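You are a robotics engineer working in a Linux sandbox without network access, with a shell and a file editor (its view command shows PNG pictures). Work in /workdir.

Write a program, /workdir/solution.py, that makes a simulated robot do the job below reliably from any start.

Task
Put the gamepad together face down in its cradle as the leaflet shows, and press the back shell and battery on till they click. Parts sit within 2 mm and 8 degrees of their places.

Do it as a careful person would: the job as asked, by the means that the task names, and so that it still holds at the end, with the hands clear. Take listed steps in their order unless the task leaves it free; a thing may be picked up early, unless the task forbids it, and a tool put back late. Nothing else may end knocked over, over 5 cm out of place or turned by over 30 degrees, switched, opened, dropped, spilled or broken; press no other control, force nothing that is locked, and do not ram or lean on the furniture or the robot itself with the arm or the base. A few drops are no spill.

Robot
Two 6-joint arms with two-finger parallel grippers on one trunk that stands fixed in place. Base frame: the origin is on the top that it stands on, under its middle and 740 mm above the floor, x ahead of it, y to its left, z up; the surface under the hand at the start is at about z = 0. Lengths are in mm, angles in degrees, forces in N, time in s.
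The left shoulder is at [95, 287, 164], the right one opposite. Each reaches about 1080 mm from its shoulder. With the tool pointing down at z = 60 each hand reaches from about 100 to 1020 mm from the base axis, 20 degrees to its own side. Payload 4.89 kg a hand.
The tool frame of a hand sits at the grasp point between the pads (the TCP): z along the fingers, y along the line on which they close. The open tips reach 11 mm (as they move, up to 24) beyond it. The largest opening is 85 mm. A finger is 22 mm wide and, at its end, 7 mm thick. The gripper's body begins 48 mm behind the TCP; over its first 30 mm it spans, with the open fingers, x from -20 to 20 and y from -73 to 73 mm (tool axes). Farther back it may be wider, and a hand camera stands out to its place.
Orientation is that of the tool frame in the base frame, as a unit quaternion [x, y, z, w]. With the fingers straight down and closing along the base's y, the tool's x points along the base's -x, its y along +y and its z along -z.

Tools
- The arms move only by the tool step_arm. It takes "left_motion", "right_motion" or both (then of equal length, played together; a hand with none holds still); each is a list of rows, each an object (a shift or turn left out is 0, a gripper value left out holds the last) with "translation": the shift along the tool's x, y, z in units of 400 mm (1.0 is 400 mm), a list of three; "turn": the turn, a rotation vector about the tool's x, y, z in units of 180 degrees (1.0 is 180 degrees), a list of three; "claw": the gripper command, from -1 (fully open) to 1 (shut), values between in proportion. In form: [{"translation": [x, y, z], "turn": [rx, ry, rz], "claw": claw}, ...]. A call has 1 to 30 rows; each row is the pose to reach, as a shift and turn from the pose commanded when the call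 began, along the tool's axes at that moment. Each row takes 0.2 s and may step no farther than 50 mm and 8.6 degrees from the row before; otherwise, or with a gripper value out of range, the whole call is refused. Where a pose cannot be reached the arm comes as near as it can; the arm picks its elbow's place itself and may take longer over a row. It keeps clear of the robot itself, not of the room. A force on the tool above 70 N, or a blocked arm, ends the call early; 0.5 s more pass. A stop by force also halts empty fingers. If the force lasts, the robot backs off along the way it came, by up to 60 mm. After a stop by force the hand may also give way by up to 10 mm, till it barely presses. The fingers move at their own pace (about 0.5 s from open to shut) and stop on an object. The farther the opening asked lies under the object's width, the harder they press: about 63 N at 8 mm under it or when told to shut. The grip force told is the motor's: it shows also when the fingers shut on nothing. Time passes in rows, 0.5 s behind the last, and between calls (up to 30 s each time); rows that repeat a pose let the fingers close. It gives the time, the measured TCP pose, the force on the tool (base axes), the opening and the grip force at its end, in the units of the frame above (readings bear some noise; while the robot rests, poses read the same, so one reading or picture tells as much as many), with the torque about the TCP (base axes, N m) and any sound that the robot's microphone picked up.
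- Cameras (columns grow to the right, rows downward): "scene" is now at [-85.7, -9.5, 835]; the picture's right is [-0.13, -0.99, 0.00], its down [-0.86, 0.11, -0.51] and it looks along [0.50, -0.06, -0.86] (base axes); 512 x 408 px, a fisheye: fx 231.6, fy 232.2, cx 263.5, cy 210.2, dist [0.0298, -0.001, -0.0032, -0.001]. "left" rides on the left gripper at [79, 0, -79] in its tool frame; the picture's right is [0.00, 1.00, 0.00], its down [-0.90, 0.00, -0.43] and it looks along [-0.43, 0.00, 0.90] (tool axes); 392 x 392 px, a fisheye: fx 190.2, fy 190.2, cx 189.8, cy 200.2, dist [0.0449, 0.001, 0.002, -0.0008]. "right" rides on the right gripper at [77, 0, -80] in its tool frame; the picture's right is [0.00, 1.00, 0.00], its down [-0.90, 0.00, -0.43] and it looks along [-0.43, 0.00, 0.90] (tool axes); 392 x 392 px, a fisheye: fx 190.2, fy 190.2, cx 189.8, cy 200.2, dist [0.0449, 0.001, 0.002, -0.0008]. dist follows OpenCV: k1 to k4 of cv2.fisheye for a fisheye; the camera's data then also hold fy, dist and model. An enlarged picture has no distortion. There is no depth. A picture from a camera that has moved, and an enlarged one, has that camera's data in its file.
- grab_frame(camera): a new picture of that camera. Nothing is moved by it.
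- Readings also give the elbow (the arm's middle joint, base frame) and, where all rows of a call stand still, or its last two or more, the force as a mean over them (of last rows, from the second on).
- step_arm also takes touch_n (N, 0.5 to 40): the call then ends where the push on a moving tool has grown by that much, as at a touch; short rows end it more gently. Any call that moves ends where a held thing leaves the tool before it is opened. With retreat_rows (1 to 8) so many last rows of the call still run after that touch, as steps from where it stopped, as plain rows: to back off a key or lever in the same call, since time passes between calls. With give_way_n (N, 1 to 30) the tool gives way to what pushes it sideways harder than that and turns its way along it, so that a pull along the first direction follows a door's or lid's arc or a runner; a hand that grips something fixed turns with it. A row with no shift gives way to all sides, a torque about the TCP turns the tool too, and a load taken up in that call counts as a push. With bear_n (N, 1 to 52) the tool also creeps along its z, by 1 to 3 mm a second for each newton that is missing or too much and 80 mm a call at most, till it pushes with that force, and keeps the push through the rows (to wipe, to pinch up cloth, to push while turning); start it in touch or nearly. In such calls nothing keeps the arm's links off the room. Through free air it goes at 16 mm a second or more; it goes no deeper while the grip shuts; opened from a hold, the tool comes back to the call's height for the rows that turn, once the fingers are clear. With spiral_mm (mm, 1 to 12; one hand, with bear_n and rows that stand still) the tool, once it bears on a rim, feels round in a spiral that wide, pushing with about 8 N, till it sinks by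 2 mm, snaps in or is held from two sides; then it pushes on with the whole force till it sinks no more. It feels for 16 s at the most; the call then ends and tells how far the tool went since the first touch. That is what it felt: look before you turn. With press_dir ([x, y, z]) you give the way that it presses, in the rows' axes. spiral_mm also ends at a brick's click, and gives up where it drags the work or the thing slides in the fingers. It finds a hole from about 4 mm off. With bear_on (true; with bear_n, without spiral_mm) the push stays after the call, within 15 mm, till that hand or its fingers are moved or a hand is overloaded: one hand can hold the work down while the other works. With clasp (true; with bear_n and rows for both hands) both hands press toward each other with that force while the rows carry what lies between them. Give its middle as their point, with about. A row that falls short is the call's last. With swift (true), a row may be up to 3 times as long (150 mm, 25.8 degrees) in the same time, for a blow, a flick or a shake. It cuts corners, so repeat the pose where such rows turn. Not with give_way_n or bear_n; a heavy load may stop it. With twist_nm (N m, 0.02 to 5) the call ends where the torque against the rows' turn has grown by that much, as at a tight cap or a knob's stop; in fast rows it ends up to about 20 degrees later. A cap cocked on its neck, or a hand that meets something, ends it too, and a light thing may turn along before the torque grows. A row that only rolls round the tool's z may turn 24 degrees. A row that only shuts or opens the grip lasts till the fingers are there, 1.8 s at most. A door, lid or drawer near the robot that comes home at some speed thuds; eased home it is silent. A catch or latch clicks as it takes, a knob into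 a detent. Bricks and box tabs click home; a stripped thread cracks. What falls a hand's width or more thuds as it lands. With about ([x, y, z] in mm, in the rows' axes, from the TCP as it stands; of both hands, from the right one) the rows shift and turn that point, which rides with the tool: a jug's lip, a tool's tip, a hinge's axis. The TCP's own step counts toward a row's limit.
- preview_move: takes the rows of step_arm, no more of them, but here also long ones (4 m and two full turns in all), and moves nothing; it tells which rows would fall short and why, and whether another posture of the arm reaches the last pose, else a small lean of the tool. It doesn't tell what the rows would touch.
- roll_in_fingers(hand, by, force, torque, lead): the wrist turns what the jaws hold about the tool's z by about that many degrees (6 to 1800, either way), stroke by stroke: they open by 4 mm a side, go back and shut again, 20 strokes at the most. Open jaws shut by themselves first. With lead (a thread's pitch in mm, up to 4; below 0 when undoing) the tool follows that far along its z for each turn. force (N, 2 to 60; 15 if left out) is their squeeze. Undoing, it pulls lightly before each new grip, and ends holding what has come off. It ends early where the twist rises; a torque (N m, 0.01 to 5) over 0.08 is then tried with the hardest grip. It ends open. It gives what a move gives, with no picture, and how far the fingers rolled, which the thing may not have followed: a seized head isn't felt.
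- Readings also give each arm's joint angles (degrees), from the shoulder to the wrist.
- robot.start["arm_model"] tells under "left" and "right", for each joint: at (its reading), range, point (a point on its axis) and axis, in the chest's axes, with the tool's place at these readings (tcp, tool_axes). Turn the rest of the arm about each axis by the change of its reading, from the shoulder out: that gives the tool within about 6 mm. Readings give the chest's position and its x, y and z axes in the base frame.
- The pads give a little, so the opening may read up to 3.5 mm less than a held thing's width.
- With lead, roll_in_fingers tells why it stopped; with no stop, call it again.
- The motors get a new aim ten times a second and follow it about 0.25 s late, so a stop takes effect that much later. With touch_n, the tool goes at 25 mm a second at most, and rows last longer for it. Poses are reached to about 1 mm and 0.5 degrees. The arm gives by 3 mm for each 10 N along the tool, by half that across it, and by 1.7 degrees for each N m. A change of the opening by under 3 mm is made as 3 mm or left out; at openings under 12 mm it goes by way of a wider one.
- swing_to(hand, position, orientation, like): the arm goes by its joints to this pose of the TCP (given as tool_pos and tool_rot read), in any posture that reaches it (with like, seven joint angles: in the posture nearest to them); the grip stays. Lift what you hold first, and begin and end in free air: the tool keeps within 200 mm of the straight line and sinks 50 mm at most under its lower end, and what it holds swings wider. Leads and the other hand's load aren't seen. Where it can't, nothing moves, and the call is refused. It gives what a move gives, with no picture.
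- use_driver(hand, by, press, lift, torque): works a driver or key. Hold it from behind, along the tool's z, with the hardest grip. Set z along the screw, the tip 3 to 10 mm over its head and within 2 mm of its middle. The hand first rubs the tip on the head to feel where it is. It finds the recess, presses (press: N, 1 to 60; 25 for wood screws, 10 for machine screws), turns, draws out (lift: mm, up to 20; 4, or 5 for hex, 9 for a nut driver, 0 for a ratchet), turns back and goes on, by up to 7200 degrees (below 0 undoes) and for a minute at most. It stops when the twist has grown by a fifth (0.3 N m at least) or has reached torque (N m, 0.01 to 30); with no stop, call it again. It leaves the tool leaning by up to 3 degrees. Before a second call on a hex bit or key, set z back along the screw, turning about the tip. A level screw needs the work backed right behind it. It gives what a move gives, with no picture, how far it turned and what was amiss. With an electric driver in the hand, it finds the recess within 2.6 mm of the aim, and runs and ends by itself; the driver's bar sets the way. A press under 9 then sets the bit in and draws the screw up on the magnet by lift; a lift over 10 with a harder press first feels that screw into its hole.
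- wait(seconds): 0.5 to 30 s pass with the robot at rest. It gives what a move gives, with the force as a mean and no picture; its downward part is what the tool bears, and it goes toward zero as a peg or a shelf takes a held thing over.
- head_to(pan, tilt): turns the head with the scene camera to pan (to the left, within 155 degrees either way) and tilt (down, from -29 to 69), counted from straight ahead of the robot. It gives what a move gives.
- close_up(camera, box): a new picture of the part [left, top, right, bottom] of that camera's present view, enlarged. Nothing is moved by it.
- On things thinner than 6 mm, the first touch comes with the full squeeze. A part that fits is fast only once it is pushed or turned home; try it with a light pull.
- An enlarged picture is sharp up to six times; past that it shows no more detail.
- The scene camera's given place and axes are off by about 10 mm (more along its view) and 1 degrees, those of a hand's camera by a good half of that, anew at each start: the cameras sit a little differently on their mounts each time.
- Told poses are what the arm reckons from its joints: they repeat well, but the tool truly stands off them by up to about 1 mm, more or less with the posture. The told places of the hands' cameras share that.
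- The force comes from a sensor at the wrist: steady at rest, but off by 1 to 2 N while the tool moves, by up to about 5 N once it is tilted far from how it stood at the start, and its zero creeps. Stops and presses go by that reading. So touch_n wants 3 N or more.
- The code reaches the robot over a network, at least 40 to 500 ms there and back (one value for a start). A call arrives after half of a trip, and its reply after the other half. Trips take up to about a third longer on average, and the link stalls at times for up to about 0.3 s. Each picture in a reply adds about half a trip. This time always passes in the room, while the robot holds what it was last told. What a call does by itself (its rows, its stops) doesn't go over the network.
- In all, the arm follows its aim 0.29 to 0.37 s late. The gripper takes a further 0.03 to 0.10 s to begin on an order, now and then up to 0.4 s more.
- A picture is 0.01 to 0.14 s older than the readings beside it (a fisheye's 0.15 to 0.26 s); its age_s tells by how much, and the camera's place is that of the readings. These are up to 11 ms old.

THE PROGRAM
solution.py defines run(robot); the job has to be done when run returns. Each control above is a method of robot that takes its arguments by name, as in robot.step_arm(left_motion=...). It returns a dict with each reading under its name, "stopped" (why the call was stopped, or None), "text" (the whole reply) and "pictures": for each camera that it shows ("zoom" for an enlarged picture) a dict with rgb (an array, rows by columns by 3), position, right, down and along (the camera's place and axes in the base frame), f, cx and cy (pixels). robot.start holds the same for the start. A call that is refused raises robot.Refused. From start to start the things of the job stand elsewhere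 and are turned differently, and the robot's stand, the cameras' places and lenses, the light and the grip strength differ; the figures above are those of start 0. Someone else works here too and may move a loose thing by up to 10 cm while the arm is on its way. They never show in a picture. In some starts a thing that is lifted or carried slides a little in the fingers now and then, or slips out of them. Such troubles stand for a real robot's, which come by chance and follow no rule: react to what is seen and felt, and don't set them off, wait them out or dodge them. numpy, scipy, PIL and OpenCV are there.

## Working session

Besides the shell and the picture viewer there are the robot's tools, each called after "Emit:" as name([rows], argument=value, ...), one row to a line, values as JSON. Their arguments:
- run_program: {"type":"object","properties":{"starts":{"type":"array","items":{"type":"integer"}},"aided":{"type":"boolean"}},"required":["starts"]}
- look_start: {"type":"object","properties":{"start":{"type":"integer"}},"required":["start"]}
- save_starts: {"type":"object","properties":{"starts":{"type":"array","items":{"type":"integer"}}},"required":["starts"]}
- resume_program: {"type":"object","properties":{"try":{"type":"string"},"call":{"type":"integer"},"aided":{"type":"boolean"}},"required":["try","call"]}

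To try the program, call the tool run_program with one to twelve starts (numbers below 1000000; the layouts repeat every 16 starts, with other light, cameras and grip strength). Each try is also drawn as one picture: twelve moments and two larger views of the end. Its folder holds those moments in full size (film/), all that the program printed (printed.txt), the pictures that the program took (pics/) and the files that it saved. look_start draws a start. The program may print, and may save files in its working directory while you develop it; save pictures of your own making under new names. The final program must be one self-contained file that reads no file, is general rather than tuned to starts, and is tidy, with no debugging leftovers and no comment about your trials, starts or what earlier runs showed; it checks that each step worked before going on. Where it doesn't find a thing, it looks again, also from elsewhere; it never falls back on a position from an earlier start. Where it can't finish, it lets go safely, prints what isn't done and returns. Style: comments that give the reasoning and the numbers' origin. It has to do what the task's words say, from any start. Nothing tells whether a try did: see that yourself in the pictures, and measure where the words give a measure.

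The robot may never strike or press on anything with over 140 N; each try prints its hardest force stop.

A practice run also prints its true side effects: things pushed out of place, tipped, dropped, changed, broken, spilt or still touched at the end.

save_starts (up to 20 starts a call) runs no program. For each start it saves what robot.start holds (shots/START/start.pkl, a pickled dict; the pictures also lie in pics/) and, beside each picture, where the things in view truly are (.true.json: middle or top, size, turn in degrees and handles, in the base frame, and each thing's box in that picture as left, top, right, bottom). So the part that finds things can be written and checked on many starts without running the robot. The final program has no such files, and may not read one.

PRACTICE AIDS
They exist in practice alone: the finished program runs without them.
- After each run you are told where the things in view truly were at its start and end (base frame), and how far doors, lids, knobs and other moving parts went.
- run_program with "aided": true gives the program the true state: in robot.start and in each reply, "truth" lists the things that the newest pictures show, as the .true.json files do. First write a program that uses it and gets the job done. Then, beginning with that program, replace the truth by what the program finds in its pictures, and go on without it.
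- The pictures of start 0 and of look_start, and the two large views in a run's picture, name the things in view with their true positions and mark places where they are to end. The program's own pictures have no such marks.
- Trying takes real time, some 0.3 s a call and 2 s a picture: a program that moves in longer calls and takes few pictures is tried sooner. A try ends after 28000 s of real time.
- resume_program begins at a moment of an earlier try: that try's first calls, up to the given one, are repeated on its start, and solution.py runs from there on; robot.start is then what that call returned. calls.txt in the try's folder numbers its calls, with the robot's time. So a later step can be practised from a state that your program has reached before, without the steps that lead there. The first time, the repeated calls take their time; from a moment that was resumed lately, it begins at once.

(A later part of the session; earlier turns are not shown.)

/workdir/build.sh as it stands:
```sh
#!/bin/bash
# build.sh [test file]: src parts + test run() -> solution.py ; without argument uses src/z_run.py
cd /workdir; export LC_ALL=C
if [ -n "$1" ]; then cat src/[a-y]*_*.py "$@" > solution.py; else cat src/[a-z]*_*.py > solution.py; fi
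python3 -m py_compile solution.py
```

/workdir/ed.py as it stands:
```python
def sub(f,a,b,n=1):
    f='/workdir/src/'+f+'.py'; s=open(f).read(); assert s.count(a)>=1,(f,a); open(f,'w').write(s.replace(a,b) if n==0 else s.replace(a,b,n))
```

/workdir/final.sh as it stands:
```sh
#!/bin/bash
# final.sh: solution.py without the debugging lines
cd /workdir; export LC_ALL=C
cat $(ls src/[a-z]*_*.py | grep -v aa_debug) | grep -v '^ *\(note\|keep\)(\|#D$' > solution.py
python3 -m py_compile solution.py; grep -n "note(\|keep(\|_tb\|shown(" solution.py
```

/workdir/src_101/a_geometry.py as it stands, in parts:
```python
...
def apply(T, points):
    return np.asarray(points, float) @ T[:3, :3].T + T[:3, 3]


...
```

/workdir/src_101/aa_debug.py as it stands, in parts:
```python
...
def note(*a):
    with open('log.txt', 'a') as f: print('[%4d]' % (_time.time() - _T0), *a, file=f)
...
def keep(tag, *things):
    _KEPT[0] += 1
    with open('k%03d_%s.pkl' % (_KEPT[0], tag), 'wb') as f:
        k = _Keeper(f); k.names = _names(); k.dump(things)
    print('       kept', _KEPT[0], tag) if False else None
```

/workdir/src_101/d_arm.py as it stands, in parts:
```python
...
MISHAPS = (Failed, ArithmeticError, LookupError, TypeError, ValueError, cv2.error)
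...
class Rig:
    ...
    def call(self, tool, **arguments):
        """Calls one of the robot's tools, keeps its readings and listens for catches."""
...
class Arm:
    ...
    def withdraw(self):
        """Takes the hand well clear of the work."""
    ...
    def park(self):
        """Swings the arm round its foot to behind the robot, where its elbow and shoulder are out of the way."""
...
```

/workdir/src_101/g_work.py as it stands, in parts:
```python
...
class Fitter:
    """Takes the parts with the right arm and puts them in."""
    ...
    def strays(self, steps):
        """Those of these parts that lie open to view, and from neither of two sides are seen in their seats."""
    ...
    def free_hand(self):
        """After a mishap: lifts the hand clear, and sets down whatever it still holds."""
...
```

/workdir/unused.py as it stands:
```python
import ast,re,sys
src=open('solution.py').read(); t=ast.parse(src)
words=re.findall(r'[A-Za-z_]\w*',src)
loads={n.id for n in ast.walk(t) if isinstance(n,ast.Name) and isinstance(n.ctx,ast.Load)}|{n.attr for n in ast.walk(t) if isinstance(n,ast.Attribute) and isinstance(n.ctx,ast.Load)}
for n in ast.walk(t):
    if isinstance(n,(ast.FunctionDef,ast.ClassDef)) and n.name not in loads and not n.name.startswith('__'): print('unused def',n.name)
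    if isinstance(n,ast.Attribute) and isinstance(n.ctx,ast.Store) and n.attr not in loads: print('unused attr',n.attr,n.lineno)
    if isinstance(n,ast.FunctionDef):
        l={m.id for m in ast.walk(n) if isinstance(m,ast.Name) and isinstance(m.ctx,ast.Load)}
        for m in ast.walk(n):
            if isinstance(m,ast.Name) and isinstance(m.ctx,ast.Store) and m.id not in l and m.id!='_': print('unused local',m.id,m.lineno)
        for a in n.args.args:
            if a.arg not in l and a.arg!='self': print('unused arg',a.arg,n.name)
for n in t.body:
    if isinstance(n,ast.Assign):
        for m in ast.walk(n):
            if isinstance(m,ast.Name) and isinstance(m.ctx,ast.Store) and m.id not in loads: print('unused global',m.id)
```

```bash
cd /workdir && cat > /tmp/e102.py <<'EOF'
import sys; sys.path.insert(0,'/workdir')
from ed import sub
sub('d_arm', """cv2.error)


def tool_rotation""", """cv2.error)


def persist(step, *arguments):
    \"\"\"Does a step, and begins it anew after a first and a second mishap.\"\"\"
    for _ in range(2):
        try:
            return step(*arguments)
        except MISHAPS as trouble:
            print('Trying again: %s' % trouble)
    return step(*arguments)


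def tool_rotation""")
sub('g_work', """        arm, held = self.arm, self.held
        if held:
            self.last_seen = apply(arm.pose @ held.T, held.kind.solid.middle)
""", """        arm, held = self.arm, self.held
        if held:
            # The part may have slipped out since the last move, so the grip is read anew.
            self.rig.call('wait', seconds=0.5)
            self.last_seen = apply(arm.pose @ held.T, held.kind.solid.middle)
""")
sub('g_work', """else _tb.format_exc())
                self.free_hand()
""", """else _tb.format_exc())
                persist(self.free_hand)
""")
sub('g_work', "for kind, seat in self.strays(steps):", "for kind, seat in persist(self.strays, steps):")
sub('g_work', """        try:
            self.free_hand()
        except Failed:
""", """        try:
            persist(self.free_hand)
        except MISHAPS:
""")
sub('z_run', "rig.left.park()\n        fitter = Fitter(rig)", "persist(rig.left.park)\n        fitter = persist(Fitter, rig)")
sub('z_run', "rig.right.withdraw()", "persist(rig.right.withdraw)")
EOF
python3 /tmp/e102.py; grep -n "'wait'" -r src src_053 t_*.py | head -3; ./build.sh
```

```text
src/g_work.py:483:            self.rig.call('wait', seconds=0.5)
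```

Emit:
run_program(starts=[413705,413711])

```text
start 413705: the program ran to its end; ended at 1348 s after 730 calls; force stops 0; side effects: none; picture: runs/102_start413705/film.png
truly, at the start (base frame, mm): gamepad face shell middle [393.0, 176.0, 26.0], turned 89.0 degrees; cross key middle [91.0, 190.0, 6.0], turned -3.0 degrees; orange gamepad button middle [314.0, 236.0, 16.0], turned -147.0 degrees; green gamepad button middle [138.0, -79.0, 6.0], turned 171.0 degrees; pink gamepad button middle [309.0, 274.0, 16.0], turned -122.0 degrees; blue gamepad button middle [159.0, 52.0, 6.0], turned 101.0 degrees; white gamepad button middle [140.0, 132.0, 6.0], turned -53.0 degrees; menu key strip middle [199.0, 303.0, 6.0], turned 24.0 degrees; shoulder key middle [176.0, 176.0, 5.0], turned 91.0 degrees; shoulder key middle [214.0, 182.0, 15.0], turned -33.0 degrees; small vibration motor middle [136.0, 90.0, 9.0], turned -141.0 degrees; small vibration motor middle [260.0, 303.0, 9.0], turned 7.0 degrees; rubber contact pad middle [228.0, -145.0, 21.0], turned -90.0 degrees; rubber contact pad middle [228.0, -210.0, 21.0], turned -90.0 degrees; gamepad circuit board middle [300.0, -210.0, 23.0], turned -90.0 degrees; gamepad back shell middle [395.0, -210.0, 19.0], turned -90.0 degrees
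truly, at the end (base frame, mm): gamepad face shell middle [256.0, -10.0, 33.0], turned -90.0 degrees; cross key middle [262.0, -58.0, 26.0], turned -90.0 degrees; orange gamepad button middle [275.0, 38.0, 26.0], turned 34.0 degrees; green gamepad button middle [262.0, 50.0, 26.0], turned 150.0 degrees; pink gamepad button middle [249.0, 38.0, 26.0], turned -149.0 degrees; blue gamepad button middle [262.0, 26.0, 26.0], turned -79.0 degrees; white gamepad button middle [274.0, -10.0, 26.0], turned -145.0 degrees; menu key strip middle [253.0, -10.0, 27.0], turned 90.0 degrees; shoulder key middle [293.0, -50.0, 30.0], turned -89.0 degrees; shoulder key middle [293.0, 30.0, 30.0], turned -90.0 degrees; small vibration motor middle [230.0, 43.0, 34.0], turned 38.0 degrees; small vibration motor middle [230.0, -63.0, 34.0], turned -111.0 degrees; rubber contact pad middle [262.0, -58.0, 35.0], turned 90.0 degrees; rubber contact pad middle [262.0, 38.0, 35.0], turned 90.0 degrees; gamepad circuit board middle [263.0, -10.0, 41.0], turned -90.0 degrees; gamepad back shell middle [256.0, -10.0, 42.0], turned -90.0 degrees
green button: stopped in row 7 (right hand): the held thing left the tool; the commanded pose is now the measured one
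The gamepad is put together; the back shell and the battery have clicked.

start 413711: the program ran to its end; ended at 1724 s after 1100 calls; force stops 0; side effects: none; picture: runs/102_start413711/film.png
truly, at the start (base frame, mm): gamepad face shell middle [386.0, 123.0, 26.0], turned 94.0 degrees; cross key middle [244.0, 308.0, 6.0], turned -146.0 degrees; pink gamepad button middle [176.0, 95.0, 6.0], turned 140.0 degrees; blue gamepad button middle [358.0, 318.0, 6.0], turned -150.0 degrees; white gamepad button middle [291.0, 132.0, 16.0], turned -132.0 degrees; shoulder key middle [181.0, 166.0, 6.0], turned 91.0 degrees; small vibration motor middle [322.0, 245.0, 19.0], turned -19.0 degrees; small vibration motor middle [295.0, 285.0, 19.0], turned 53.0 degrees; rubber contact pad middle [228.0, -145.0, 21.0], turned -90.0 degrees; rubber contact pad middle [228.0, -210.0, 21.0], turned -90.0 degrees; gamepad circuit board middle [300.0, -210.0, 23.0], turned -90.0 degrees; gamepad back shell middle [395.0, -210.0, 19.0], turned -90.0 degrees; clip-on battery middle [370.0, -34.0, 17.0], turned -108.0 degrees; gamepad leaflet middle [610.0, 33.0, 133.0], turned -89.0 degrees; fuses case middle [667.0, 342.0, 32.0], turned -92.0 degrees; hinges case middle [657.0, -515.0, 32.0], turned -95.0 degrees
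truly, at the end (base frame, mm): gamepad face shell middle [256.0, -10.0, 33.0], turned -90.0 degrees; cross key middle [262.0, -58.0, 26.0], turned -179.0 degrees; pink gamepad button middle [250.0, 38.0, 26.0], turned 49.0 degrees; blue gamepad button middle [262.0, 26.0, 26.0], turned 135.0 degrees; white gamepad button middle [274.0, -10.0, 26.0], turned 16.0 degrees; shoulder key middle [293.0, -50.0, 30.0], turned -90.0 degrees; shoulder key middle [293.0, 30.0, 30.0], turned -91.0 degrees; small vibration motor middle [229.0, 43.0, 34.0], turned -125.0 degrees; small vibration motor middle [230.0, -63.0, 34.0], turned -139.0 degrees; rubber contact pad middle [262.0, 38.0, 35.0], turned -90.0 degrees; rubber contact pad middle [262.0, -58.0, 35.0], turned -90.0 degrees; gamepad circuit board middle [263.0, -9.0, 41.0], turned -90.0 degrees; gamepad back shell middle [256.0, -10.0, 42.0], turned -90.0 degrees; clip-on battery middle [268.0, -10.0, 55.0], turned 90.0 degrees; gamepad kit board middle [320.0, -10.0, 10.0], turned -90.0 degrees; gamepad cradle middle [255.0, -10.0, 20.0], turned -90.0 degrees
face shell: stopped in row 6 (right hand): the held thing left the tool; the commanded pose is now the measured one
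green button: stopped in row 16 (right hand): the held thing left the tool; the commanded pose is now the measured one
cross key: as the cross key sits in the fingers, they have no room at its seat
motor: stopped in row 18 (right hand): the held thing left the tool; the commanded pose is now the measured one
motor: the right arm fell short of its aim
contact pad: stopped in row 4 (right hand): the held thing left the tool; the commanded pose is now the measured one
The gamepad is put together; the back shell and the battery have clicked.
```

```bash
cd /workdir; ls -la --time-style=full-iso runs/102_start413711/ | head; ./final.sh; awk 'length>120' solution.py; python3 unused.py; cp solution.py solution_final_103.py; rm -rf src_103; cp -r src src_103; grep -n -i "STOP\|short" runs/102_start413711/*.txt | cut -c1-220 | head -20
```

```text
total 18588
drwxr-xr-x   4 agent agent    4096 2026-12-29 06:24:04.655870081 +0000 .
drwxr-xr-x 232 agent agent   12288 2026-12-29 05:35:22.835870081 +0000 ..
-rw-r--r--   1 agent agent   24643 1970-01-01 00:00:00.000000000 +0000 calls.txt
drwxr-xr-x   2 agent agent    4096 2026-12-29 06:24:04.351870081 +0000 film
-rw-r--r--   1 agent agent 1172812 1970-01-01 00:00:00.000000000 +0000 film.png
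-rw-r--r--   1 agent agent   14493 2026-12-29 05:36:46.355870081 +0000 k001_survey.pkl
-rw-r--r--   1 agent agent   20255 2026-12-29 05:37:19.119870081 +0000 k002_examine.pkl
-rw-r--r--   1 agent agent   87906 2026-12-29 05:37:20.215870081 +0000 k003_choose.pkl
-rw-r--r--   1 agent agent   21275 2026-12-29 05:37:30.815870081 +0000 k004_again.pkl
unused def run
runs/102_start413711/log.txt:9:[ 136] STOP stopped in row 6 (right hand): the held thing left the tool; the commanded pose is now the measured one [375.2, 121.3, 78.2] y-85.9 t175.5
runs/102_start413711/log.txt:10:[ 136] TROUBLE stopped in row 6 (right hand): the held thing left the tool; the commanded pose is now the measured one
runs/102_start413711/log.txt:29:[ 272] STOP stopped in row 16 (right hand): the held thing left the tool; the commanded pose is now the measured one [173.4, 107.4, 93.1] y-168.3 t179.7
runs/102_start413711/log.txt:30:[ 272] TROUBLE stopped in row 16 (right hand): the held thing left the tool; the commanded pose is now the measured one
runs/102_start413711/log.txt:40:[ 432] lower to 0.0: [0.22 0.02 1.47] [0.5 0.2 1. ] stopped in row 13 (right hand): the force on the tool change
runs/102_start413711/log.txt:63:[ 597] lower to 3.6: [0.09 0.12 6.31] [1.3 0.2 0.1] stopped in row 9 (right hand): the force on the tool changed
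runs/102_start413711/log.txt:131:[1047] lower to 0.0: [ 0.3  -0.2   2.92] [ 0.2 -0.1  0.3] stopped in row 11 (right hand): the force on the tool change
runs/102_start413711/log.txt:143:[1108] lower to 4.7: [-0.15  0.07  7.43] [0.3 0.2 0.6] stopped in row 8 (right hand): the force on the tool changed
runs/102_start413711/log.txt:145:[1124] lower to 4.7: [ 0.27 -0.03  7.64] [-0.1 -0.2  0.4] stopped in row 7 (right hand): the force on the tool changed
runs/102_start413711/log.txt:147:[1138] lower to 4.7: [0.02 0.23 7.54] [ 0.2 -0.2  0.2] stopped in row 7 (right hand): the force on the tool changed
runs/102_start413711/log.txt:172:[1357] STOP stopped in row 18 (right hand): the held thing left the tool; the commanded pose is now the measured one [265.1, 72.4, 91.1] y-128.4 t179.6
runs/102_start413711/log.txt:173:[1357] TROUBLE stopped in row 18 (right hand): the held thing left the tool; the commanded pose is now the measured one
runs/102_start413711/log.txt:176:[1412] TROUBLE the right arm fell short of its aim
runs/102_start413711/log.txt:260:[2023] STOP stopped in row 4 (right hand): the held thing left the tool; the commanded pose is now the measured one [259.2, 38.8, 76.7] y11.4 t160.6
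runs/102_start413711/log.txt:261:[2023] TROUBLE stopped in row 4 (right hand): the held thing left the tool; the commanded pose is now the measured one
runs/102_start413711/log.txt:346:[2515] lower to -1.0: [-0.22  0.21  2.69] [-0.7 -0.5  1. ] stopped in row 10 (right hand): the force on the tool change
runs/102_start413711/log.txt:366:[2814] lower to -1.0: [0.16 0.1  1.91] [-0.8 -0.6  2.2] stopped in row 10 (right hand): the force on the tool change
runs/102_start413711/printed.txt:1:face shell: stopped in row 6 (right hand): the held thing left the tool; the commanded pose is now the measured one
runs/102_start413711/printed.txt:2:green button: stopped in row 16 (right hand): the held thing left the tool; the commanded pose is now the measured one
runs/102_start413711/printed.txt:4:motor: stopped in row 18 (right hand): the held thing left the tool; the commanded pose is now the measured one
```

```bash
cd /workdir && for s in 413705 413711; do ls -l --time-style=+%H:%M runs/102_start$s/k*.pkl | awk '{print $6}' | uniq -c | tr '\n' ' ' | sed 's/  */ /g'; echo; done; ls -ld --time-style=+%H:%M runs/101_* runs/102_* | awk '{print $6,$7}'; uptime; free -m; ps aux --sort=-%cpu | head -5 | cut -c1-160; sed -n 170,182p runs/102_start413711/log.txt | cut -c1-200
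```

```text
 4 05:37 2 05:38 3 05:39 4 05:40 4 05:41 1 05:42 4 05:43 2 05:44 1 05:45 4 05:46 4 05:47 2 05:48 4 05:49 1 05:51 5 05:52 1 05:53 4 05:54 4 05:55 5 05:56 2 05:57 4 05:58 6 05:59 4 06:00 2 06:01 5 06:02 3 06:03 4 06:04 1 06:05 4 06:08 1 06:09 
 1 05:36 4 05:37 4 05:38 3 05:39 1 05:40 3 05:41 3 05:42 3 05:43 3 05:44 2 05:45 3 05:46 4 05:47 3 05:48 5 05:49 3 05:50 2 05:51 4 05:52 5 05:53 1 05:54 3 05:55 1 05:56 4 05:57 1 05:58 1 05:59 1 06:00 3 06:01 1 06:02 5 06:03 4 06:04 2 06:05 5 06:06 5 06:07 11 06:08 11 06:09 6 06:10 1 06:11 4 06:12 4 06:13 6 06:14 2 06:15 6 06:16 1 06:17 4 06:21 1 06:22 
05:09 runs/101_start413700
05:12 runs/101_start413701
05:13 runs/101_start413702
05:29 runs/101_start413703
05:08 runs/101_start413704
04:36 runs/101_start413705
05:17 runs/101_start413706
05:05 runs/101_start413707
05:07 runs/101_start413708
05:04 runs/101_start413709
05:33 runs/101_start413710
05:09 runs/101_start413711
06:10 runs/102_start413705
06:24 runs/102_start413711
 06:24:40 up 1 day,  9:20,  0 users,  load average: 0.07, 0.09, 0.17
               total        used        free      shared  buff/cache   available
Mem:            3984         391        3567          13         299        3593
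Swap:              0           0           0
USER       PID %CPU %MEM    VSZ   RSS TTY      STAT START   TIME COMMAND
root     18398  0.8  0.0      0     0 ?        I    01:50   2:22 [kdamond.0]
root         1  0.2  0.3  66096 13668 ?        S<Ll Dec27   5:12 /process_api --firecracker-init --addr 0.0.0.0:2024 --max-ws-buffer-size 32768 --block-local-co
root     19898  0.0  0.0      0     0 ?        I    05:09   0:01 [kworker/1:0-cgroup_pidlist_destroy]
[1340] down [ 0.12  0.14 -0.38] 0.31 [-0.3  0.   0.5] None
[1346] closed 14.7 19.2 [-0.6  0.3  1.3]
[1357] STOP stopped in row 18 (right hand): the held thing left the tool; the commanded pose is now the measured one [265.1, 72.4, 91.1] y-128.4 t179.6
[1357] TROUBLE stopped in row 18 (right hand): the held thing left the tool; the commanded pose is now the measured one
[1380] examine motor [264.  59.  30.] -> [276.23, 64.5, 36.46] y95.4 t114.6 support 0.16 inside 0.89 score 0.31
[1380]   share 0.24 sunk 0.08
[1412] TROUBLE the right arm fell short of its aim
[1433] examine motor [272.  59.  25.] -> [271.84, 60.28, 33.44] y-167.6 t169.4 support 0.14 inside 0.79 score 0.26
[1433]   share 0.20 sunk 0.41
[1578] examine motor [271.  98.  19.] -> [270.71, 98.88, 9.57] y12.8 t0.0 support 0.53 inside 0.75 score 0.86
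[1578]   share 0.83 sunk 0.00
[1586] chose False cost 2.0 w 15 lean 0/0 yaw 75/135 refused 0 [ 0.   0.  23.8]
[1590] again [0.12 0.25 0.  ] turn 0.4 tilt 0.0 support 0.66 share 0.89 in 0.72
```

```bash
cd /workdir && diff solution_final_101.py solution.py; grep -c "note(\|keep(\|#D" solution.py
```

```text
988a989,998
> def persist(step, *arguments):
>     """Does a step, and begins it anew after a first and a second mishap."""
>     for _ in range(2):
>         try:
>             return step(*arguments)
>         except MISHAPS as trouble:
>             print('Trying again: %s' % trouble)
>     return step(*arguments)
> 
> 
2418a2429,2430
>             # The part may have slipped out since the last move, so the grip is read anew.
>             self.rig.call('wait', seconds=0.5)
2505c2517
<                 self.free_hand()
---
>                 persist(self.free_hand)
2514c2526
<         for kind, seat in self.strays(steps):
---
>         for kind, seat in persist(self.strays, steps):
2522,2523c2534,2535
<             self.free_hand()
<         except Failed:
---
>             persist(self.free_hand)
>         except MISHAPS:
2552,2553c2564,2565
<         rig.left.park()
<         fitter = Fitter(rig)
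---
>         persist(rig.left.park)
>         fitter = persist(Fitter, rig)
2566c2578
<         rig.right.withdraw()
---
>         persist(rig.right.withdraw)
0
```

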